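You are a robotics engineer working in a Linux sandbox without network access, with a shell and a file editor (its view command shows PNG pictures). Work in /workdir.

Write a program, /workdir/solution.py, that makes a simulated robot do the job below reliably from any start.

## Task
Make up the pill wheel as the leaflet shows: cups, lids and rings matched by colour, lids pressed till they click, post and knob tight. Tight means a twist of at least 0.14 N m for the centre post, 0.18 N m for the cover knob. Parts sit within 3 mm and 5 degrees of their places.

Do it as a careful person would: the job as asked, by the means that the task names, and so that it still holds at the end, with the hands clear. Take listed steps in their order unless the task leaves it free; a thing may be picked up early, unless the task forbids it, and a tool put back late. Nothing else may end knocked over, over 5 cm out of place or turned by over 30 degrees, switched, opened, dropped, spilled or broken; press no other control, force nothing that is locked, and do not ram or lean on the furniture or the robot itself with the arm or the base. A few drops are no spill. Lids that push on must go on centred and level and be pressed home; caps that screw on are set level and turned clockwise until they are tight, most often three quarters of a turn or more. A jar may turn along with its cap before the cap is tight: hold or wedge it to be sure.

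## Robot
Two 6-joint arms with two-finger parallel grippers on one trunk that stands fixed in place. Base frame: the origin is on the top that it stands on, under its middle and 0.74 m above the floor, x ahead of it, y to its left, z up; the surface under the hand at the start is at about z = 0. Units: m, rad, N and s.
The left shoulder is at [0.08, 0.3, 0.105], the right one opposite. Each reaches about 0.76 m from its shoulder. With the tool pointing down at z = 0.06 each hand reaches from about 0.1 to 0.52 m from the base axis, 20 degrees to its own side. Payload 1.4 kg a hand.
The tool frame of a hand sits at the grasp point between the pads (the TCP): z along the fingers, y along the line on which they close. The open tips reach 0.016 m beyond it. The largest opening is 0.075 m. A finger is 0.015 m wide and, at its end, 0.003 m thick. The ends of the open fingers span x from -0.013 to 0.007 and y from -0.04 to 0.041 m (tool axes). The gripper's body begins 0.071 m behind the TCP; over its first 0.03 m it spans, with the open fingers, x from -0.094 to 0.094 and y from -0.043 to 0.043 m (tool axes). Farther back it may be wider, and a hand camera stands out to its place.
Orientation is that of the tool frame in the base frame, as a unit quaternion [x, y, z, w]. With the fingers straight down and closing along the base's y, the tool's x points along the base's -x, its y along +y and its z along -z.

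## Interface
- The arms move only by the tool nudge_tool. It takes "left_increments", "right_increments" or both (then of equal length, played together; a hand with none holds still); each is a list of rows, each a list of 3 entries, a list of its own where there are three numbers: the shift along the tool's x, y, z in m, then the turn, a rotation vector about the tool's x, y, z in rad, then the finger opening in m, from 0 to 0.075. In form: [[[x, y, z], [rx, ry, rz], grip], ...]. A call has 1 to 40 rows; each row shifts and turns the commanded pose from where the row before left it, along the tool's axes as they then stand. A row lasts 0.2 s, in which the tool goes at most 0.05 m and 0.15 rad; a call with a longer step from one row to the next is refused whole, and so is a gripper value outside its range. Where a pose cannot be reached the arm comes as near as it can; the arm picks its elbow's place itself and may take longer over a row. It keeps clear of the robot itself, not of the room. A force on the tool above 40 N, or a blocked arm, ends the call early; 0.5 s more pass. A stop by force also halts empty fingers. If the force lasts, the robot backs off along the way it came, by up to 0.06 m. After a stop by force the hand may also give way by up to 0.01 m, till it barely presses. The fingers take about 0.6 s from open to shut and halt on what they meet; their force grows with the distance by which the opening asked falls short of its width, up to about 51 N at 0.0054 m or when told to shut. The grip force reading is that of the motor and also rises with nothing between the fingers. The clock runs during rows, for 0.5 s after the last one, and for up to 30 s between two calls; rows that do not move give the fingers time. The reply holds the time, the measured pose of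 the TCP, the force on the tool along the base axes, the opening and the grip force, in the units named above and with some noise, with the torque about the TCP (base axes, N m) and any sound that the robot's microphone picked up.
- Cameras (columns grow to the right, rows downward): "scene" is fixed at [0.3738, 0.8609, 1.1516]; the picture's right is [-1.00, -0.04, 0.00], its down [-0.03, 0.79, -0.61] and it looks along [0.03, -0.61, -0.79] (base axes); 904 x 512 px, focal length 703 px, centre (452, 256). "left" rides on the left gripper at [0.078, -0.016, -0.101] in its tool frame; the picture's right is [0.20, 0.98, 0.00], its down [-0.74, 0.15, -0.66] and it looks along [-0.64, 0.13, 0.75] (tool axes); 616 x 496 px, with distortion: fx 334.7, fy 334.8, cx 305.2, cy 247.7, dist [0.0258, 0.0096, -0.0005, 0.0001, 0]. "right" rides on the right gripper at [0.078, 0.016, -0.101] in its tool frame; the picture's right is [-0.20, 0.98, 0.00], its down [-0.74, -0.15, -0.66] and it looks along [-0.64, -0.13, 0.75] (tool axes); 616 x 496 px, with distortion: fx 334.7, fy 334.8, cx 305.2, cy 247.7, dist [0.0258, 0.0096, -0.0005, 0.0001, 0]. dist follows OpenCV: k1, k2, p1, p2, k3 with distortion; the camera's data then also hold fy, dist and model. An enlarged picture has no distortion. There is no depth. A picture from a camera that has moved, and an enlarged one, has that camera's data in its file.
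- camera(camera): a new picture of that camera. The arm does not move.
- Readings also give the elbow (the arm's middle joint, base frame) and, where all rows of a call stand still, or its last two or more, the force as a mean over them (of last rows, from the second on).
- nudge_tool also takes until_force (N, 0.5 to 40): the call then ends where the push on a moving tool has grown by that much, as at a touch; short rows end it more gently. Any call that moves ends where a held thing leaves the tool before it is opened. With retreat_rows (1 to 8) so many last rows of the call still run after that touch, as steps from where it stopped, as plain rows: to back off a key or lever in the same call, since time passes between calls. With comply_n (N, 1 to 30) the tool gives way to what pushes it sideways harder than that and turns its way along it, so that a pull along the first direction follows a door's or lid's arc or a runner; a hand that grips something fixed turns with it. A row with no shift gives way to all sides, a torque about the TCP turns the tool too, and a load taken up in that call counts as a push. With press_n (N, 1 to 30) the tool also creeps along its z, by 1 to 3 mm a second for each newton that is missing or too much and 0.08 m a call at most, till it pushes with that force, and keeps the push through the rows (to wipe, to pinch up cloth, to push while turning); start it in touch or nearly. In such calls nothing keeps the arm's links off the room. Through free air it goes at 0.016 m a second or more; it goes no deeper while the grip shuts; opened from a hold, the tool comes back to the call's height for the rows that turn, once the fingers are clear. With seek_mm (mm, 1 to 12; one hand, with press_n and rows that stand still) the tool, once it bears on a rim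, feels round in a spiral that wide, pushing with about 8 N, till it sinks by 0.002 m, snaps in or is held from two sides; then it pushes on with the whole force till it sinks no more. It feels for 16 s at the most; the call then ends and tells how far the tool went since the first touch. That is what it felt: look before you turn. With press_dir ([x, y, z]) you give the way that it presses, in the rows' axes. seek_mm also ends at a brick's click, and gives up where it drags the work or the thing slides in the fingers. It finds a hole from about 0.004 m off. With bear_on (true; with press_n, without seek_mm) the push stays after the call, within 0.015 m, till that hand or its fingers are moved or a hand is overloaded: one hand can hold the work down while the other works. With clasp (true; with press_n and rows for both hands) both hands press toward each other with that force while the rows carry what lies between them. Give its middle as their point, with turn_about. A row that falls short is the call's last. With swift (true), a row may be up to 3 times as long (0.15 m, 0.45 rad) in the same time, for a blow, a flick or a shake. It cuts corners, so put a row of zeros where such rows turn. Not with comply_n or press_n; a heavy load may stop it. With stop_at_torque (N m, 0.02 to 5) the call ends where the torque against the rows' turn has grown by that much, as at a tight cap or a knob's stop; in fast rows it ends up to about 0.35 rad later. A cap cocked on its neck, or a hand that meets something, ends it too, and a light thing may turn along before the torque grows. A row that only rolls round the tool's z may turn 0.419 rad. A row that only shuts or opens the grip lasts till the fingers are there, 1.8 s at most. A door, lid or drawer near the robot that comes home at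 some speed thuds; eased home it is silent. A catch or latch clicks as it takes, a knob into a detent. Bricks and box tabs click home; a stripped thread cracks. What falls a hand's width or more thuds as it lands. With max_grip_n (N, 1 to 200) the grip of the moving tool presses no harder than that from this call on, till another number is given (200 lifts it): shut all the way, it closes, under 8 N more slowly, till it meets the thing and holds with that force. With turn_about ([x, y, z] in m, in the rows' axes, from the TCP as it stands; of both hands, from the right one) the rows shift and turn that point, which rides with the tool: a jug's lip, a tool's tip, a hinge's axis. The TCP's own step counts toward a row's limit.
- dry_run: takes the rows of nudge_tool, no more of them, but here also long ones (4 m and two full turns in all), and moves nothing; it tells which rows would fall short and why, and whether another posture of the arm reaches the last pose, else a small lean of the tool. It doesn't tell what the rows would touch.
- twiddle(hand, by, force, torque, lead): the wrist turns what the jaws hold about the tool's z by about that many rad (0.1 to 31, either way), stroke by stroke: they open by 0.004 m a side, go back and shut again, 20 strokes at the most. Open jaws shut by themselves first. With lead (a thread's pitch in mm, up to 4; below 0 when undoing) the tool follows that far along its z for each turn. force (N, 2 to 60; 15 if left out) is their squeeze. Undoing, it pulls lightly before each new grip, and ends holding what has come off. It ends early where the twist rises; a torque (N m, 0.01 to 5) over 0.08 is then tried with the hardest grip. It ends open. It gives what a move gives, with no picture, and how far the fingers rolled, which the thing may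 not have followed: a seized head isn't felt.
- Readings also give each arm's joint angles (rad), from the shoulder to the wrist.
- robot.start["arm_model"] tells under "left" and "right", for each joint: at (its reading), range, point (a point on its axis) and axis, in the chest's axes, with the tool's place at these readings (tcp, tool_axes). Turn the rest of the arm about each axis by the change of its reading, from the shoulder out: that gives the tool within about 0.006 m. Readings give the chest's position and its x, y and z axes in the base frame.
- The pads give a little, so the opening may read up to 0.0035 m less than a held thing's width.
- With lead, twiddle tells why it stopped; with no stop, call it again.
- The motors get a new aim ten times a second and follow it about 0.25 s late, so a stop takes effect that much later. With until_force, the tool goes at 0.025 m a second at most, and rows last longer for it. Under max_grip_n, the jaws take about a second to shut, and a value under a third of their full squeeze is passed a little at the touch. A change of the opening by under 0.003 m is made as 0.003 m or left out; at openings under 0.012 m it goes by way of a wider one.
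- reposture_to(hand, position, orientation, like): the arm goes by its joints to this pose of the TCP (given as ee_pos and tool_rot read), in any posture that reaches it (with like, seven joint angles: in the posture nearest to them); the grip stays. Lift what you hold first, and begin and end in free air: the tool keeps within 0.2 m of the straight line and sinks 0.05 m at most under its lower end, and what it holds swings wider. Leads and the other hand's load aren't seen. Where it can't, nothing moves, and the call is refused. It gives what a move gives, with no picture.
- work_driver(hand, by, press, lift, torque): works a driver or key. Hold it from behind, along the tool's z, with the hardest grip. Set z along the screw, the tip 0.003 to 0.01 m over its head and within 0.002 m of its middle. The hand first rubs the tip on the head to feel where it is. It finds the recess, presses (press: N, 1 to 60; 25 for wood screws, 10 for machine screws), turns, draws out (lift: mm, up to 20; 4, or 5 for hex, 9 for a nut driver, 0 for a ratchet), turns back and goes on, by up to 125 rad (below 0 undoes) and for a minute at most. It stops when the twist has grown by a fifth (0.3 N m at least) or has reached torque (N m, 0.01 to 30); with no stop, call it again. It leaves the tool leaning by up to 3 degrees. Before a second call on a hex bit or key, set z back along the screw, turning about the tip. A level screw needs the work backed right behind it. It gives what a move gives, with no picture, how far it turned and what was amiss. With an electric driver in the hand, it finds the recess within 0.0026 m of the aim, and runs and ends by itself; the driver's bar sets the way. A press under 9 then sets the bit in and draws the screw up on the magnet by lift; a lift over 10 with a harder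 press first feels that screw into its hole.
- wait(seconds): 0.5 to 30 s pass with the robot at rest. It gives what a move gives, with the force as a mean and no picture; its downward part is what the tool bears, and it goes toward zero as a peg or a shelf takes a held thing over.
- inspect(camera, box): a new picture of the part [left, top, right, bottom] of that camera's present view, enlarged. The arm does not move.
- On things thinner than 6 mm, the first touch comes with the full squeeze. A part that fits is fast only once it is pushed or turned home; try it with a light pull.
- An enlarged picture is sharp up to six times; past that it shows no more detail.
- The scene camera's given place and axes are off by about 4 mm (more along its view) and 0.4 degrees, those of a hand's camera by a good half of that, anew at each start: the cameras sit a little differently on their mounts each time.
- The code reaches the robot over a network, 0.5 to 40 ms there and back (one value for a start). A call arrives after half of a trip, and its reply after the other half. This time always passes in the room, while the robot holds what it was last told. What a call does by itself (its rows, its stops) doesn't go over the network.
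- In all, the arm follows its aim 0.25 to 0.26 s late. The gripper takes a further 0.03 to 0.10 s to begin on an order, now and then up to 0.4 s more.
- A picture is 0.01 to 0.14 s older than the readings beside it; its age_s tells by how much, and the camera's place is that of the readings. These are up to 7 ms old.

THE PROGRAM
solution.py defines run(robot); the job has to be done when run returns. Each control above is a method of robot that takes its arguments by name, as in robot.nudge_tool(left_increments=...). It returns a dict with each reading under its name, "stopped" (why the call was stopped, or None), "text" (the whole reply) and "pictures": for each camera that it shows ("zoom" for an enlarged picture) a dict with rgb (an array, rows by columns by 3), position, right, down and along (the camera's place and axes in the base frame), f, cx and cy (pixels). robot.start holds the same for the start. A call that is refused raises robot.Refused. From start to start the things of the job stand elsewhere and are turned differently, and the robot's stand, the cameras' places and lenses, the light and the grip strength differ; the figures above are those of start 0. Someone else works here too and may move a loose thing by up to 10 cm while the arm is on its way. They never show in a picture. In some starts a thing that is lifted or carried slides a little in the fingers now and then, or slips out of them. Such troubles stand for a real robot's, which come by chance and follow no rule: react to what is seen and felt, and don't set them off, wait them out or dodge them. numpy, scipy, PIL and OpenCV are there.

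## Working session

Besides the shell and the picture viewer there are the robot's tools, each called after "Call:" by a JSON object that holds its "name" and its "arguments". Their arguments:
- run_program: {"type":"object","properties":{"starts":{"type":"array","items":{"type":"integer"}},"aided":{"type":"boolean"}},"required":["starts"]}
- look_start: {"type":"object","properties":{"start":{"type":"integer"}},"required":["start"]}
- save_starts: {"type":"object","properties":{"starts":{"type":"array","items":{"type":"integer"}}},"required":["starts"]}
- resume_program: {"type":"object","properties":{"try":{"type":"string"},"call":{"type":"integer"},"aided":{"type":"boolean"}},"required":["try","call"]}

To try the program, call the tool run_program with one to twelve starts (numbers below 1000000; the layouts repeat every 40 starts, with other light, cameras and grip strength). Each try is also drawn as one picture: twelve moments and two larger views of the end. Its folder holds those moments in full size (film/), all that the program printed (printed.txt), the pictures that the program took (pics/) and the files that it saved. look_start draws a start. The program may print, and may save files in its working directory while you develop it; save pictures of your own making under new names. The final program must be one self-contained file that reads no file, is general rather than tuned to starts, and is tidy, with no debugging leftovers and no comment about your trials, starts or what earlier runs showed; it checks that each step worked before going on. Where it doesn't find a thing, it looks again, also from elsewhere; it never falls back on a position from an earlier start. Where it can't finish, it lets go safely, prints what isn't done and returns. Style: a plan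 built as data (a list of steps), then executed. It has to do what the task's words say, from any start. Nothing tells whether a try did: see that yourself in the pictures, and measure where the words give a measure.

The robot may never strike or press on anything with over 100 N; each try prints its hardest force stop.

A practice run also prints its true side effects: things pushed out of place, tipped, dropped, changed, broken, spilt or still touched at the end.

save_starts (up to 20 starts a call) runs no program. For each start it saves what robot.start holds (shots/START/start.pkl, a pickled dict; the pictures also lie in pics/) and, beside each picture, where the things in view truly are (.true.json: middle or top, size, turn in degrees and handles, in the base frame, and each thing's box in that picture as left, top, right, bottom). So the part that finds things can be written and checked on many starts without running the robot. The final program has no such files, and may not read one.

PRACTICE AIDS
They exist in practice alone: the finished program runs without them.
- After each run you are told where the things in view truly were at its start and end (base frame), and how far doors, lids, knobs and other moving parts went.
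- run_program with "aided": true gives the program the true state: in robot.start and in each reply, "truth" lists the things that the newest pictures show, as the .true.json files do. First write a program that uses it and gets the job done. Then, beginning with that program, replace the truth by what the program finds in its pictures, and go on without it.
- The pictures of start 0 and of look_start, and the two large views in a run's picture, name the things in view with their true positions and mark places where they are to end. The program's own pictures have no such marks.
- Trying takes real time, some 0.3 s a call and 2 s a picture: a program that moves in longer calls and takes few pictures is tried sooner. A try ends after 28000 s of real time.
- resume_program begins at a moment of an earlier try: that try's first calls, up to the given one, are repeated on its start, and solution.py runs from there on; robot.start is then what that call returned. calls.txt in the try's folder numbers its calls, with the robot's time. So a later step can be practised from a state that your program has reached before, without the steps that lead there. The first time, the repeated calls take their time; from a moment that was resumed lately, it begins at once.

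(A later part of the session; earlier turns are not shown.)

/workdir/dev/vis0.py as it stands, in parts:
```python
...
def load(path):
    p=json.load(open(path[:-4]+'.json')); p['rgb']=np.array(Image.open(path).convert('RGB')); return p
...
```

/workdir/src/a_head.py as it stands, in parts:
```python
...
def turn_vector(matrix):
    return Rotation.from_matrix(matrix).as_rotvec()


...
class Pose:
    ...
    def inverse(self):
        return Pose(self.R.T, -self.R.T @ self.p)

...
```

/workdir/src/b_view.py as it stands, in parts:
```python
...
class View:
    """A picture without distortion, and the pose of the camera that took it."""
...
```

```bash
cd /workdir; ls; ls src dev runs; wc -l src/* dev/*.py; cat src/a_head.py
```

```text
dev
pics
runs
shots
solution.py
src
start0
view
dev:
cal1.py
cal2.py
cal3.py
cal3_16_left.pkl
cal3_16_right.pkl
cal3_28_left.pkl
cal3_28_right.pkl
cal3_5_left.pkl
cal3_5_right.pkl
cal3_62_left.pkl
cal3_62_right.pkl
cal_16.pkl
cal_45.pkl
cal_5.pkl
col.py
e1.py
e2.py
e3.py
explib.py
geo1.py
hand1.py
kin0.py
t1.py
t_fit.py
vis0.py

runs:
003_start16
004_start16
005_start16
005_start45
005_start5
006_start16
007_start16
007_start28
007_start5
007_start62

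src:
a_head.py
b_view.py
  101 src/a_head.py
  166 src/b_view.py
   47 dev/cal1.py
   32 dev/cal2.py
   67 dev/cal3.py
   32 dev/col.py
   20 dev/e1.py
   27 dev/e2.py
   38 dev/e3.py
   37 dev/explib.py
   41 dev/geo1.py
   19 dev/hand1.py
   26 dev/kin0.py
   22 dev/t1.py
    9 dev/t_fit.py
   45 dev/vis0.py
  729 total
"""Makes up the pill wheel: post, cups, lids, cover and knob, in the leaflet's order.

The left hand assembles with its fingers upright. Things beyond that reach are
first fetched to a free spot, by the right hand or by the leaning left hand.
Every grasp and every fit is lined up and checked with the hand's own camera.
"""
import itertools
from dataclasses import dataclass

import cv2
import numpy as np
from scipy.optimize import least_squares
from scipy.spatial import ConvexHull
from scipy.spatial.transform import Rotation

# The kit. Outlines are solids of revolution: (radius, height) of each rim, in metres.
COLOURS = ("red", "orange", "yellow", "green", "blue", "purple", "pink")  # clockwise
DECK = 0.012
RING_CIRCLE = 0.058
DISC = ((0.1, 0.0), (0.1, 0.0105), (0.0985, DECK))
RING = ((0.021, DECK), (0.021, DECK + 0.009))
SHAPES = {
    "cup": ((0.0175, 0.0), (0.0175, 0.022), (0.0155, 0.028)),
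    "lid": ((0.018, 0.0), (0.018, 0.011)),
    "knob": ((0.0145, 0.0), (0.0145, 0.016), (0.012, 0.018)),
    "post": ((0.013, 0.0), (0.013, 0.043)),
    "cover": ((0.015, 0.042), (0.015, 0.057)),
}
HUES = {  # first hue, last hue, least and greatest saturation
    "red": (-6, 16, 0.52, 1.0), "orange": (16, 34, 0.62, 1.0), "yellow": (37, 62, 0.6, 1.0),
    "green": (85, 148, 0.25, 1.0), "teal": (150, 192, 0.25, 1.0), "blue": (198, 245, 0.25, 1.0),
    "purple": (250, 308, 0.22, 1.0), "pink": (312, 370, 0.13, 0.56),
}

UP = np.array([0.0, 0.0, 1.0])
FINGERS_DOWN = np.diag([-1.0, 1.0, -1.0])


class Trouble(Exception):
    """A step did not come out as it should."""


def turn(vector):
    return cv2.Rodrigues(np.asarray(vector, float))[0]


def turn_vector(matrix):
    return Rotation.from_matrix(matrix).as_rotvec()


def heading(angle):
    return np.array([np.cos(angle), np.sin(angle), 0.0])


def bearing(vector):
    return np.arctan2(vector[1], vector[0])


def wrap(angle):
    return (angle + np.pi) % (2 * np.pi) - np.pi


def span(a, b):
    """Distance between two places, seen from above."""
    return float(np.hypot(a[0] - b[0], a[1] - b[1]))


@dataclass
class Pose:
    R: np.ndarray
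    p: np.ndarray

    def __matmul__(self, other):
        if isinstance(other, Pose):
            return Pose(self.R @ other.R, self.R @ other.p + self.p)
        return np.asarray(other, float) @ self.R.T + self.p

    def inverse(self):
        return Pose(self.R.T, -self.R.T @ self.p)

    def shifted(self, by):
        return Pose(self.R, self.p + by)

    @property
    def tilt(self):
        return float(np.arccos(np.clip(self.R[2, 2], -1, 1)))


def standing(place, yaw=0.0):
    return Pose(turn(UP * yaw), np.array(place, float))


def facing(yaw, pitch=0.0):
    """Tool axes with a level closing line, the fingers leaning toward yaw by pitch."""
    return turn(UP * yaw) @ turn([0, -pitch, 0]) @ FINGERS_DOWN


def ring_place(colour):
    return RING_CIRCLE * heading(-2 * np.pi * COLOURS.index(colour) / len(COLOURS))
```

```bash
cd /workdir; cat src/b_view.py; cat dev/explib.py
```

```text
# ---------------------------------------------------------------- pictures

class View:
    """A picture without distortion, and the pose of the camera that took it."""

    def __init__(self, picture):
        self.focal = np.array([picture["f"], picture.get("fy", picture["f"])], float)
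        self.centre = np.array([picture["cx"], picture["cy"]], float)
        self.K = np.array([[self.focal[0], 0, self.centre[0]], [0, self.focal[1], self.centre[1]], [0, 0, 1]])
        rgb = np.ascontiguousarray(picture["rgb"])
        if "dist" in picture:
            rgb = cv2.undistort(rgb, self.K, np.array(picture["dist"], float))
        axes = np.array([picture["right"], picture["down"], picture["along"]], float).T
        self.pose = Pose(Rotation.from_matrix(axes).as_matrix(), np.array(picture["position"], float))
        self.rgb = rgb.astype(np.float32) / 255
        self.light = self.rgb ** 2.2
        smooth = cv2.GaussianBlur(self.rgb, (0, 0), 0.8)
        self.hue, self.sat, self.val = cv2.split(cv2.cvtColor(smooth, cv2.COLOR_RGB2HSV))
        wood = (self.hue > 26) & (self.hue < 47) & (self.sat > 0.24) & (self.sat < 0.6) & (self.val > 0.35)
        self.wood_val = float(np.percentile(self.val[wood], 60)) if wood.sum() > 200 else 0.7
        self.wood_sat = float(np.median(self.sat[wood])) if wood.sum() > 200 else 0.38
        self.masks = {"wood": wood.astype(np.float32)}

    def project(self, points):
        local = (np.asarray(points, float) - self.pose.p) @ self.pose.R
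        return local[..., :2] / np.maximum(local[..., 2:], 1e-3) * self.focal + self.centre

    def cast(self, pixels, height):
        """Where the rays through these pixels meet a level plane."""
        flat = (np.asarray(pixels, float) - self.centre) / self.focal
        rays = np.concatenate([flat, np.ones_like(flat[..., :1])], -1) @ self.pose.R.T
        return self.pose.p + rays * (height - self.pose.p[2]) / np.minimum(rays[..., 2:], -1e-3)

    def scale(self, point):
        """Pixels to a metre at that point."""
        return self.focal[0] / max((point - self.pose.p) @ self.pose.R[:, 2], 1e-3)

    def mask(self, paint):
        """How well each pixel agrees with a paint, from 0 to 1."""
        if paint not in self.masks:
            value = self.val / self.wood_val
            if paint in HUES:
                first, last, least, most = HUES[paint]
                found = ((self.hue - first) % 360 < last - first) & (self.sat > least) & (self.sat <= most) & (value > 0.14)
            elif paint == "grey":
                found = np.clip((0.85 - self.sat / self.wood_sat) / 0.3, 0, 1) * (value > 0.3) * (value < 1.0)
            elif paint == "white":
                found = np.clip((0.9 - self.sat / self.wood_sat) / 0.3, 0, 1) * np.clip((value - 0.8) / 0.2, 0, 1)
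            else:
                found = (value < 0.48) & (self.sat < 0.4)
            self.masks[paint] = found.astype(np.float32)
        return self.masks[paint]


def sample(image, pixels):
    grid = np.asarray(pixels, np.float32)
    rows = grid.reshape(-1, grid.shape[-2], 2)
    return cv2.remap(image, rows, None, cv2.INTER_LINEAR).reshape(grid.shape[:-1] + image.shape[2:])


def rims(shape, place=(0.0, 0.0, 0.0), count=60):
    angles = np.linspace(0, 2 * np.pi, count, endpoint=False)
    circle = np.stack([np.cos(angles), np.sin(angles), 0 * angles], 1)
    return np.concatenate([circle * radius + UP * height for radius, height in shape]) + place


def silhouette(view, pose, points):
    pixels = view.project(pose @ points).astype(np.float32)
    order = cv2.convexHull(pixels, returnPoints=False)[:, 0]
    return points[order], pixels[order]


def outline(view, pose, points, count=64):
    """Evenly spaced points on a convex solid's outline, their pixels and outward normals."""
    corners, pixels = silhouette(view, pose, points)
    sides = np.roll(pixels, -1, 0) - pixels
    lengths = np.linalg.norm(sides, axis=1) + 1e-9
    ends = np.cumsum(lengths)
    along = (np.arange(count) + 0.5) * ends[-1] / count
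    side = np.searchsorted(ends, along)
    part = (1 - (ends[side] - along) / lengths[side])[:, None]
    spots = corners[side] * (1 - part) + np.roll(corners, -1, 0)[side] * part
    seen = view.project(pose @ spots)
    normals = sides[side][:, ::-1] * [1, -1] / lengths[side][:, None]
    normals *= np.sign(((seen - pixels.mean(0)) * normals).sum(1))[:, None]
    return spots, seen, normals


def edge_offsets(view, paint, pixels, normals, reach):
    """How far along each normal the paint ends; nan where it doesn't, or where a finger hides it."""
    steps = np.arange(-reach - 5, reach + 5.1, 0.5)
    line = pixels[:, None] + normals[:, None] * steps[:, None]
    total = np.cumsum(sample(view.mask(paint), line), 1)
    fall = (2 * total[:, 7:-7] - total[:, :-14] - total[:, 14:]) / 7
    near = 1 - 0.4 * (steps[7:-7] / (reach + 2)) ** 2
    best = np.argmax(fall * near, 1)
    rough = steps[7:-7][best] + 0.25
    change = np.square(np.diff(sample(view.light, line), axis=1)).sum(2) + 1e-12
    middles = steps[:-1] + 0.25
    for width in (2.0, 1.5):
        weight = change * np.exp(-0.5 * ((middles - rough[:, None]) / width) ** 2)
        rough = (weight * middles).sum(1) / weight.sum(1)
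    beyond = pixels + normals * (rough[:, None] + 4)
    size = np.array(view.val.shape[::-1])
    good = ((beyond > 6) & (beyond < size - 6)).all(1) & (fall[np.arange(len(best)), best] > 0.35)
    return np.where(good & (sample(view.mask("dark"), beyond) < 0.5), rough, np.nan)


def fit(view, solids, guess, slack, sway, hidden_by=()):
    """Pulls the outlines of painted solids onto the picture's edges.

    slack (m) and sway (rad) say how far off the guess may be; hidden_by lists pixel
    polygons where no edge is to be taken. Returns the pose and the share of the
    outline that lies on an edge.
    """
    middle = np.mean([points.mean(0) for _, points in solids], 0)
    pose, share = guess, 0.0
    widest = max(3.0, min(40.0, np.max(slack) * view.scale(guess @ middle)))
    looseness = np.concatenate([np.broadcast_to(slack, 3), np.broadcast_to(sway, 3)])
    for reach in (widest, 0.6 * widest + 1, 0.25 * widest + 2, 3.0, 2.5):
        shapes = [(paint, silhouette(view, pose, points)[1]) for paint, points in solids]
        found, count = [], 0
        for index, (paint, points) in enumerate(solids):
            spots, pixels, normals = outline(view, pose, points)
            covers = [s for i, (p, s) in enumerate(shapes) if p == paint and i != index] + list(hidden_by)
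            free = np.array([all(cv2.pointPolygonTest(c, tuple(map(float, u)), True) < -3 for c in covers) for u in pixels])
            offsets = edge_offsets(view, paint, pixels, normals, reach)
            good = free & np.isfinite(offsets)
            count += free.sum()
            found.append((spots[good], (pixels + normals * offsets[:, None])[good], normals[good]))
        spots, edges, normals = (np.concatenate(column) for column in zip(*found))
        if len(spots) < 12:
            return guess, 0.0
        for _ in range(4):
            world, pivot = pose @ spots, pose @ middle
            miss = ((view.project(world) - edges) * normals).sum(1)
            pull = np.stack([((view.project(world + 1e-5 * axis) - edges) * normals).sum(1) - miss for axis in np.eye(3)], 1) / 1e-5
            slopes = np.hstack([pull, np.cross(world - pivot, pull)])
            weights = 1 / (1 + (miss / (0.3 * reach)) ** 2) / max(4.0, 0.1 * reach ** 2)
            moved = np.concatenate([pivot - guess @ middle, turn_vector(pose.R @ guess.R.T)])
            normal = slopes.T @ (slopes * weights[:, None]) + np.diag(looseness ** -2.0)
            step = -np.linalg.solve(normal, slopes.T @ (weights * miss) + moved * looseness ** -2.0)
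            R = turn(step[3:]) @ pose.R
            pose = Pose(R, pivot + step[:3] - R @ middle)
        share = float(np.sum(np.abs(miss) < 1.0 + 0.00025 * view.scale(pivot))) / max(count, 1)
    return pose, share


def match(view, paint, points, guess, slack):
    """Slides a solid's silhouette over the picture; returns the pose where it agrees best, and how well."""
    middle = guess @ points.mean(0)
    at = view.project(middle)
    shape = silhouette(view, guess, points)[1] - at
    shrink = min(1.0, 14 / np.abs(shape).max())
    body = np.zeros((45, 45), np.uint8)
    cv2.fillConvexPoly(body, np.round(shape * shrink + 22).astype(np.int32), 1)
    band = cv2.dilate(body, np.ones((9, 9), np.uint8)) - body
    kernel = (body / body.sum() - 0.7 * band / band.sum()).astype(np.float32)
    small = cv2.resize(view.mask(paint), None, fx=shrink, fy=shrink, interpolation=cv2.INTER_AREA)
    score = cv2.filter2D(small, -1, kernel, borderType=cv2.BORDER_CONSTANT)
    pixels = (np.stack(np.indices(score.shape)[::-1], -1) + 0.5) / shrink - 0.5
    score[np.linalg.norm(pixels - at, axis=2) > slack * view.scale(middle) + 1 / shrink] = -1
    best = np.unravel_index(np.argmax(score), score.shape)
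    return guess.shifted(view.cast(pixels[best], middle[2]) - middle), float(score[best])


import numpy as np, cv2, time, pickle
from scipy.spatial.transform import Rotation as Rot
Z3=[0,0,0]
DOWN=Rot.from_quat([0,1,0,0])
def proj(p, X):
    d=np.array(X)-p['position']
    return p['cx']+p['f']*d@p['right']/(d@p['along']), p['cy']+p['f']*d@p['down']/(d@p['along'])
def tool(yaw,pitch=0,roll=0):
    return Rot.from_euler('z',yaw)*Rot.from_euler('y',-pitch)*DOWN*Rot.from_euler('z',roll)
class A:
    def __init__(s,robot,h):
        s.robot=robot; s.h=h; s.r=robot.start; s.g=0.075
    @property
    def p(s): return np.array(s.r[s.h+'_ee_pos'])
    @property
    def R(s): return Rot.from_quat(s.r[s.h+'_tool_rot'])
    def rows(s,rows,**k):
        s.r=s.robot.nudge_tool(**{s.h+'_increments':rows},**k); return s.r
    def shift(s,d,rot=None,step=0.03,**k):
        d=np.array(d,float); R=s.R; rv=np.zeros(3) if rot is None else (R.inv()*rot).as_rotvec()
        n=int(max(1,np.ceil(np.linalg.norm(d)/step),np.ceil(np.linalg.norm(rv)/0.14)))
        rows=[]
        for i in range(n):
            Ri=R*Rot.from_rotvec(rv*i/n)
            rows.append([list(map(float,Ri.inv().apply(d/n))),list(map(float,rv/n)),s.g])
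        return s.rows(rows,**k)
    def go(s,p,rot=None,it=1,**k):
        for i in range(it): s.shift(np.array(p)-s.p,rot,**k)
    def rep(s,p,rot):
        s.r=s.robot.reposture_to(hand=s.h,position=list(map(float,p)),orientation=list(map(float,rot.as_quat())))
    def grip(s,g,n=1,**k):
        s.g=g; return s.rows([[Z3,Z3,g]]*n,**k)
    def show(s,tag=''):
        r=s.r;h=s.h
        print(tag,r['time_s'],r[h+'_ee_pos'],np.round(np.degrees((DOWN.inv()*s.R).as_rotvec()),1),'F',r[h+'_contact_force'],'T',r[h+'_ft_torque'],'o',r[h+'_opening'],r[h+'_grip_force'],'q',r[h+'_joint angles'],r['stopped'],{k:v for k,v in r.items() if not k.startswith(('left_','right_','chest','left j','right j')) and k not in('text','stopped','time_s','pictures','truth')})
def truth(r):
    return {t['name']:t for t in r['truth']}
```

```bash
cd /workdir; cat dev/e3.py; cat dev/kin0.py; cat dev/cal3.py; cat dev/t_fit.py
```

```text
def q4ok(axis,p,R):
    F=R.as_matrix()@np.diag([-1,1,-1.]); W=p+F@[0.044,0,0.1664]; a=np.arctan2(W[1]-axis[1],W[0]-axis[0])
    e=Rot.from_matrix(Rot.from_euler('z',-a).as_matrix()@F).as_euler('YXZ'); ph=-e[0]
    r=np.hypot(W[0]-axis[0],W[1]-axis[1])-0.074*np.sin(ph)-0.02; z=W[2]+0.074*np.cos(ph)-0.105; d=np.hypot(r,z)
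    if d>0.505: return False
    el=np.arccos((d*d-0.264**2-0.2522**2)/(2*0.264*0.2522)); q2=np.arctan2(r,z)-np.arctan2(0.2522*np.sin(el),0.264+0.2522*np.cos(el)); q3=el+0.2404
    return abs(np.pi-ph-q2-q3)<1.48 and abs(e[2])<1.95
def run(robot):
    T=truth(robot.start); rng=np.random.default_rng(2); log=[]
    def snap(a,n,X):
        r=robot.camera(camera=a.h); T.update(truth(r)); p=r['pictures'][a.h]; u,v=proj(p,X); w=110
        u=np.clip(u,w,616-w); v=np.clip(v,w*.8,496-w*.8)
        z=robot.inspect(camera=a.h,box=[u-w,v-w*.8,u+w,v+w*.8])['pictures']['zoom']
        log.append(dict(h=a.h,n=n,r={k:v for k,v in a.r.items() if k not in('pictures','truth')},pic=p,zoom=z))
    arms={'left':A(robot,'left'),'right':A(robot,'right')}
    for h,a in arms.items():
        y=0.3 if h=='left' else -0.3; a.r=robot.wait(seconds=0.5)
        a.shift([0,0,0.03]); az=1.2 if h=='left' else -0.5
        a.rep([0.06+0.2*np.cos(az),y+0.2*np.sin(az),0.15],tool(az))
    T.update(truth(robot.camera(camera='scene')))
    for h,a in arms.items():
        axis=np.array([0.06,0.3 if h=='left' else -0.3,0]); a.r=robot.wait(seconds=0.5)
        names=[n for n in T if ('cup' in n or 'base' in n or 'cover' in n or 'post' in n)]+['pill wheel base']*5
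        names.sort(key=lambda n:np.arctan2(T[n]['centre'][1]-axis[1],T[n]['centre'][0]-axis[0]))
        for n in names:
            X=np.array(T[n]['centre']); d=X-axis; r=np.hypot(*d[:2]); az=np.arctan2(d[1],d[0])
            if r>0.76 or r<0.17 or (X[0]<0.1 and abs(X[1])<0.25) or (h=='right' and 'pill cup' in n): continue
            f=np.array([np.cos(az),np.sin(az),0])
            for pit in ([0,0.15,0.3,0.45,0.6,0.75,0.9,1.0] if 'base' not in n else rng.choice([0,0,0.3,0.6])+np.array([0,0.15,0.3,0.45,0.6,0.75])):
                yaw=az+(rng.uniform(-1.3,1.3) if pit<0.1 else 0); R=tool(yaw,pit)
                p=X-R.apply([0,0,rng.uniform(0.045,0.1)]); p[2]=max(p[2],0.095 if ('cover' in n or 'post' in n) else 0.07)+0.03*(pit>0.5)
                if q4ok(axis,p,R): break
            else: continue
            if a.p[2]<0.11: a.shift([0,0,0.115-a.p[2]])
            a.go([p[0],p[1],max(p[2],0.115)],R); a.go(p,R); snap(a,n,X)
        a.shift([0,0,0.04]); az=1.2 if h=='left' else -0.5
        a.rep([0.06+0.2*np.cos(az),axis[1]+0.2*np.sin(az),0.15],tool(az))
    pickle.dump(dict(log=log,T=T),open('log.pkl','wb'))
import numpy as np
from scipy.spatial.transform import Rotation as Rot
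from scipy.optimize import least_squares
J=[0,1,3,4,5,6]
class Kin:
    def __init__(s,m,chest=(0,0,0.105)):
        s.at=np.array(m['at'])[J]; s.pt=np.array(m['point'])[J]+chest; s.ax=np.array(m['axis'])[J]; s.ax/=np.linalg.norm(s.ax,axis=1,keepdims=True)
        s.rng=np.array(m['range'])[J]; s.tcp=np.array(m['tcp'])+chest; s.R0=Rot.from_matrix(np.array(m['tool_axes']).T).as_matrix()
    def fk(s,q,full=False):
        R=np.eye(3); t=np.zeros(3); A=[];P=[]
        Rs=Rot.from_rotvec(s.ax*(q-s.at)[:,None]).as_matrix()
        for i in range(6):
            A.append(R@s.ax[i]); P.append(R@s.pt[i]+t)
            t=t+R@(s.pt[i]-Rs[i]@s.pt[i]); R=R@Rs[i]
        if full: return R@s.R0,R@s.tcp+t,np.array(A),np.array(P)
        return R@s.R0,R@s.tcp+t
    def ik(s,Rt,pt,q,n=30):
        q=np.array(q,float)
        for i in range(n):
            R,p,A,P=s.fk(q,True)
            e=np.r_[pt-p,0.2*Rot.from_matrix(Rt@R.T).as_rotvec()]
            if np.abs(e).max()<1e-6: break
            Jm=np.vstack([np.cross(A,p-P).T,0.2*A.T])
            dq=Jm.T@np.linalg.solve(Jm@Jm.T+1e-5*np.eye(6),e)
            q=np.clip(q+dq/max(1,np.abs(dq).max()/0.4),s.rng[:,0],s.rng[:,1])
        return q,np.linalg.norm(e)
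exec(open('dev/t_fit.py').read())
exec(open('dev/kin0.py').read())
st=pickle.load(open('shots/0/start.pkl','rb')); KIN={h:Kin(st['arm_model'][h]) for h in('left','right')}
def mount(h):
    s=1 if h=='left' else -1
    M=np.array([[0.2034*s,0.9791,0],[-0.7385,0.1535*s,-0.6565],[-0.6428,0.1334*s,0.7544]]).T
    return Pose(Rotation.from_matrix(M).as_matrix(),np.array([0.0789,-0.0158*s,-0.1008]))
def cam(h,q,x):
    # x: 0-5 dq, 6-8 t0, 9-11 mrot, 12-14 mpos, 15-18 flex(2..5), 19-20 base tilt, 21-22 link lengths
    K=KIN[h]; R,p,A,P=K.fk(q,True); hand=p-R@[0.035,0,0.11]; tq=(np.cross(hand-P,[0,0,-1])*A).sum(1)
    qq=q+x[:6]; qq[1:5]+=x[15:19]*tq[1:5]
    R,p,A,P=K.fk(qq,True); p=p+x[21]*(P[2]-P[1])/0.264+x[22]*(P[3]-P[2])/0.252
    B=turn([x[19],x[20],0]); o=K.pt[0]
    M=mount(h); return Pose(B@R,B@(p-o)+o+x[6:9])@Pose(turn(x[9:12])@M.R,M.p+x[12:15])
SIG=np.r_[[0.04]*6,[0.015]*3,[0.004]*3,[0.002]*3,[.05,.05,.3,.3],[0.01]*2,[0.003]*2]
def things(T):
    out=[]
    for n,t in T.items():
        c=np.array(t['centre']); c[2]=0
        if 'pill cup' in n: out.append((n,n.split()[0],rims(SHAPES['cup']),standing(c)))
        if 'lid' in n: out.append((n,n.split()[0],rims(SHAPES['lid']),standing(c)))
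        if 'base' in n:
            for k in COLOURS: out.append((k+' ring',k,rims(RING),standing(standing(c,np.radians(t['yaw']-90))@ring_place(k))))
    return out
def solve(h,obs,x,sig=SIG,raw=False):
    def f(x,raw=False):
        res=[]
        for o in obs:
            C=cam(h,o['q'],x); L=C.inverse()@o['X']; d=o['L']
            e=(L/np.linalg.norm(L,axis=1,keepdims=True)-d/np.linalg.norm(d,axis=1,keepdims=True))*np.linalg.norm(L,axis=1,keepdims=True)
            res.append(e*1000)
        if raw: return res
        return np.r_[np.concatenate(res).ravel()/0.8,x/sig]
    x=least_squares(f,x,loss='soft_l1',x_scale=sig,max_nfev=12).x
    return x,f(x,True)
if __name__=='__main__':
  for s in [16,5,28,62]:
    d=pickle.load(open(f'runs/007_start{s}/log.pkl','rb'))
    if s==5: d['T'].pop('red pill cup')
    TH=things(d['T'])
    for h in ('left','right'):
        x=np.zeros(23); x[17]=0.3; x[18]=0.2
        L=[l for l in d['log'] if l['h']==h]
        for l in L:
            l['v']=View(l['pic']); t=l['v'].pose@mount(h).inverse(); l['q']=KIN[h].ik(t.R,t.p,np.array(l['r'][h+'_joint angles'])[J])[0]
        for it,slack in enumerate((0.035,0.008)):
            obs=[]
            for l in L:
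                v=l['v']; v.pose=cam(h,l['q'],x); X=[];LL=[];N=[]
                for n,paint,pts,g in TH:
                    m=g@pts.mean(0); u=v.project(m)
                    if it==0 and 'ring' in n: continue
                    if not(30<u[0]<586 and 30<u[1]<380) or np.linalg.norm(m-v.pose.p)>0.33: continue
                    if 'ring' not in n:
                        g,sc=match(v,paint,pts,g,slack)
                        if sc<0.6: continue
                    f,sh=fit(v,[(paint,pts)],g,0.005,1e-4)
                    if sh>0.7: X.append(m); LL.append(v.pose.inverse()@(f@pts.mean(0))); N.append(n)
                if X: obs.append(dict(q=l['q'],X=np.array(X),L=np.array(LL),N=N,n=l['n']))
            x,res=solve(h,obs,x)
        r=np.linalg.norm(np.concatenate(res),axis=1)
        print(s,h,len(obs),len(r),'res mm',np.percentile(r,[50,90]),'\n dq',np.degrees(x[:6]),'t0',x[6:9]*1000,'mrot',np.degrees(x[9:12]),'mpos',x[12:15]*1000,'flex',x[15:19],'tilt',np.degrees(x[19:21]),'len',x[21:]*1000)
        for k in('pill cup','lid','ring'):
            e=[np.linalg.norm(o['L'][i])/np.linalg.norm(cam(h,o['q'],x).inverse()@o['X'][i])-1 for o in obs for i in range(len(o['N'])) if k in o['N'][i]]
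            if e: print('   range err %',k,len(e),np.percentile(e,[10,50,90])*100,end='')
        print()
        pickle.dump((x,obs),open(f'dev/cal3_{s}_{h}.pkl','wb'))
exec(open('src/a_head.py').read()+open('src/b_view.py').read())
import pickle,sys
from PIL import Image
np.set_printoptions(precision=2,suppress=True,linewidth=160)
def draw(view,solids,pose,col=(0,0,0),im=None):
    im=(view.rgb*255).astype(np.uint8).copy() if im is None else im
    for _,pts in solids:
        for u in outline(view,pose,pts)[1]: cv2.circle(im,tuple(np.round(u*16).astype(int)),16,col,-1,cv2.LINE_AA,4)
    return im
```

View /workdir/start0/pics/000_scene.png

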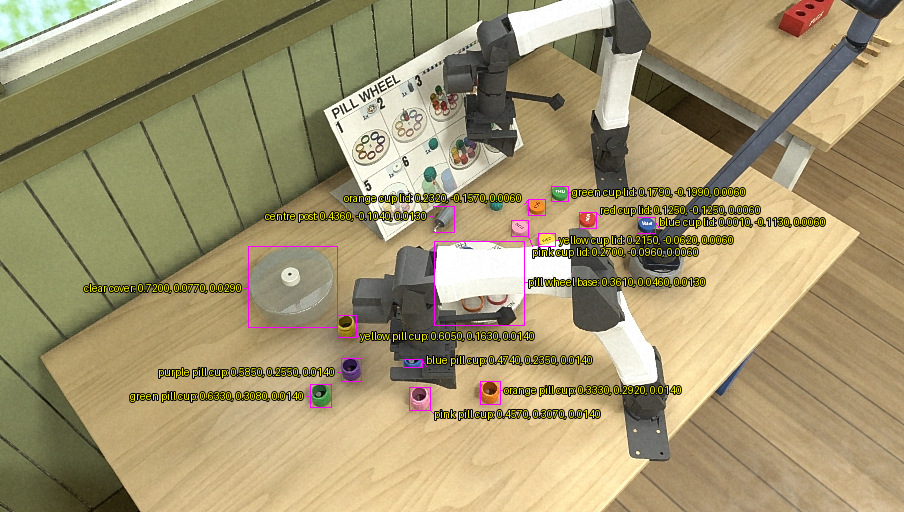

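```bash
cd /workdir; cat > dev/v1.py <<'EOF'
exec(open('dev/t_fit.py').read())
d=pickle.load(open('runs/006_start16/parts.pkl','rb'))
print(type(d), len(d))
if isinstance(d,dict): print({k:type(v) for k,v in d.items()})
else: print([ (type(x), (list(x.keys()) if isinstance(x,dict) else len(x))) for x in d[:3]])
ims=[]
for s in (0,7):
    st=pickle.load(open(f'shots/{s}/start.pkl','rb'))
    v=View(st['pictures']['left']); im=(v.rgb*255).astype(np.uint8)
    ims.append(cv2.resize(im[150:330,130:480],None,fx=3,fy=3,interpolation=cv2.INTER_CUBIC))
Image.fromarray(np.vstack(ims)).save('view/a.png')
for s in range(0,40,8):
    st=pickle.load(open(f'shots/{s}/start.pkl','rb'))
    for h in ('left','right'):
        v=View(st['pictures'][h]); T=Pose(Rotation.from_quat(st[h+'_tool_rot']).as_matrix(),np.array(st[h+'_ee_pos']))
        M=T.inverse()@v.pose; print(s,h,M.p*1000,np.degrees(turn_vector(M.R)),v.focal,v.centre)
EOF
python dev/v1.py
```

```text
<class 'list'> 12
[(<class 'tuple'>, 4), (<class 'tuple'>, 4), (<class 'tuple'>, 4)]
0 left [  78.85  -15.66 -100.83] [-34.48 -27.91  74.71] [334.7 334.8] [305.2 247.7]
0 right [ 78.48  16.   -99.66] [-29.53 -36.11  96.81] [334.7 334.8] [305.2 247.7]
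8 left [  78.97  -15.75 -100.69] [-34.39 -27.93  74.65] [334.7 334.8] [305.2 247.7]
8 right [ 78.6   16.   -99.77] [-29.47 -36.19  96.81] [334.7 334.8] [305.2 247.7]
16 left [  78.84  -15.83 -100.6 ] [-34.31 -28.07  74.65] [334.7 334.8] [305.2 247.7]
16 right [ 78.8   16.1  -99.78] [-29.46 -36.29  96.72] [334.7 334.8] [305.2 247.7]
24 left [  78.93  -15.91 -100.7 ] [-34.32 -27.97  74.67] [334.7 334.8] [305.2 247.7]
24 right [ 79.04  16.25 -99.55] [-29.41 -36.28  96.74] [334.7 334.8] [305.2 247.7]
32 left [  79.03  -15.71 -101.1 ] [-34.35 -28.04  74.57] [334.7 334.8] [305.2 247.7]
32 right [ 78.83  15.6  -99.57] [-29.6  -36.15  96.74] [334.7 334.8] [305.2 247.7]
```

View /workdir/view/a.png

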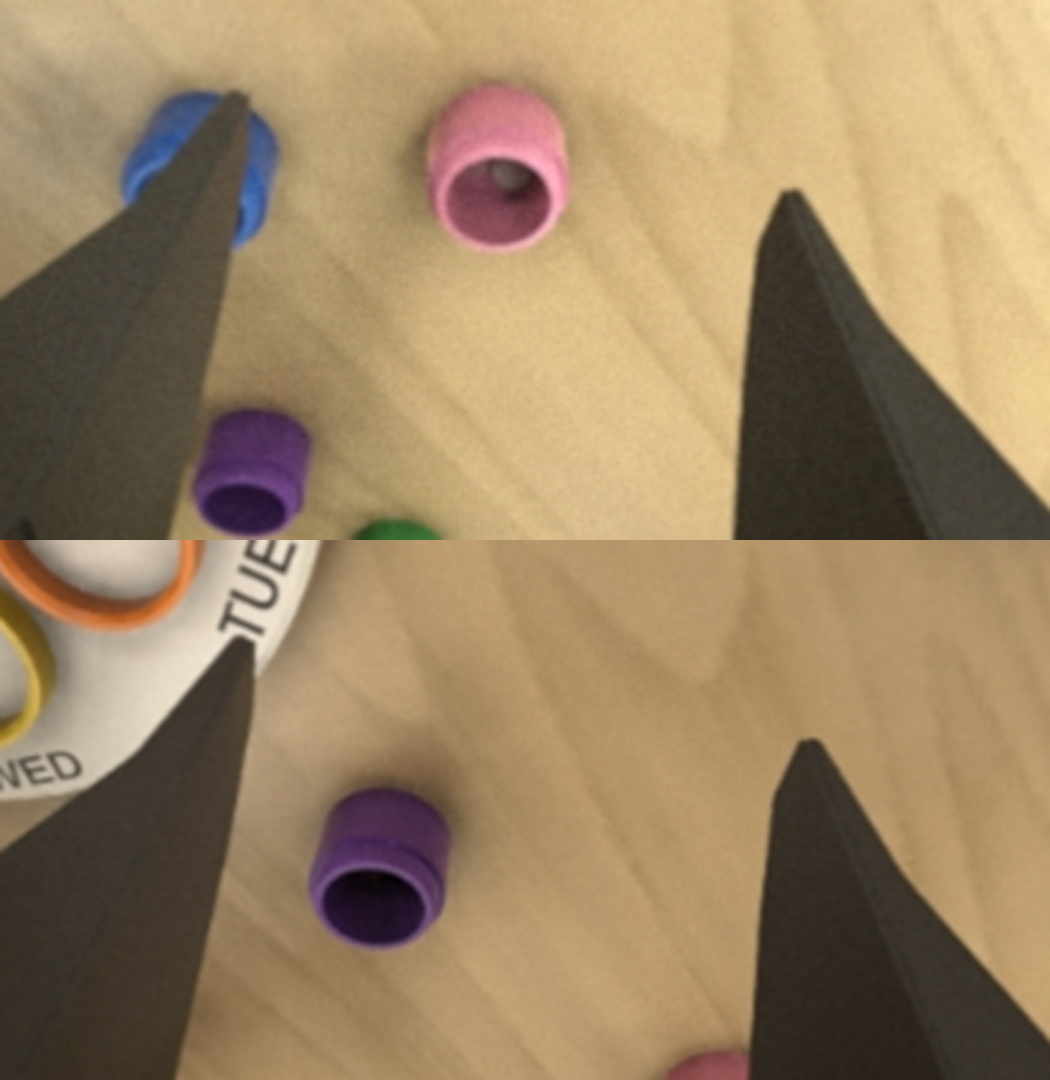

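```bash
cd /workdir; cat > dev/v1.py <<'EOF'
exec(open('dev/t_fit.py').read())
d=pickle.load(open('runs/006_start16/parts.pkl','rb'))
ims=[]
for x in d:
    print([ (k if isinstance(k,str) else (list(k.keys())[:4] if isinstance(k,dict) else type(k))) for k in x])
    z=[k for k in x if isinstance(k,dict) and 'rgb' in k][-1]
    ims.append(cv2.resize(z['rgb'],(400,325)))
Image.fromarray(np.vstack([np.hstack(ims[i:i+4]) for i in (0,4,8)])).save('view/a.png')
EOF
python dev/v1.py
```

```text
['blue pill cup', ['stopped', 'text', 'time_s', 'left_ee_pos'], ['position', 'right', 'down', 'along'], ['position', 'right', 'down', 'along']]
['blue pill cup', ['stopped', 'text', 'time_s', 'left_ee_pos'], ['position', 'right', 'down', 'along'], ['position', 'right', 'down', 'along']]
['clear cover', ['stopped', 'text', 'time_s', 'left_ee_pos'], ['position', 'right', 'down', 'along'], ['position', 'right', 'down', 'along']]
['clear cover', ['stopped', 'text', 'time_s', 'left_ee_pos'], ['position', 'right', 'down', 'along'], ['position', 'right', 'down', 'along']]
['centre post', ['stopped', 'text', 'time_s', 'left_ee_pos'], ['position', 'right', 'down', 'along'], ['position', 'right', 'down', 'along']]
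['centre post', ['stopped', 'text', 'time_s', 'left_ee_pos'], ['position', 'right', 'down', 'along'], ['position', 'right', 'down', 'along']]
['cover knob', ['stopped', 'text', 'time_s', 'left_ee_pos'], ['position', 'right', 'down', 'along'], ['position', 'right', 'down', 'along']]
['cover knob', ['stopped', 'text', 'time_s', 'left_ee_pos'], ['position', 'right', 'down', 'along'], ['position', 'right', 'down', 'along']]
['yellow cup lid', ['stopped', 'text', 'time_s', 'left_ee_pos'], ['position', 'right', 'down', 'along'], ['position', 'right', 'down', 'along']]
['yellow cup lid', ['stopped', 'text', 'time_s', 'left_ee_pos'], ['position', 'right', 'down', 'along'], ['position', 'right', 'down', 'along']]
['pill wheel base', ['stopped', 'text', 'time_s', 'left_ee_pos'], ['position', 'right', 'down', 'along'], ['position', 'right', 'down', 'along']]
['pill wheel base', ['stopped', 'text', 'time_s', 'left_ee_pos'], ['position', 'right', 'down', 'along'], ['position', 'right', 'down', 'along']]
```

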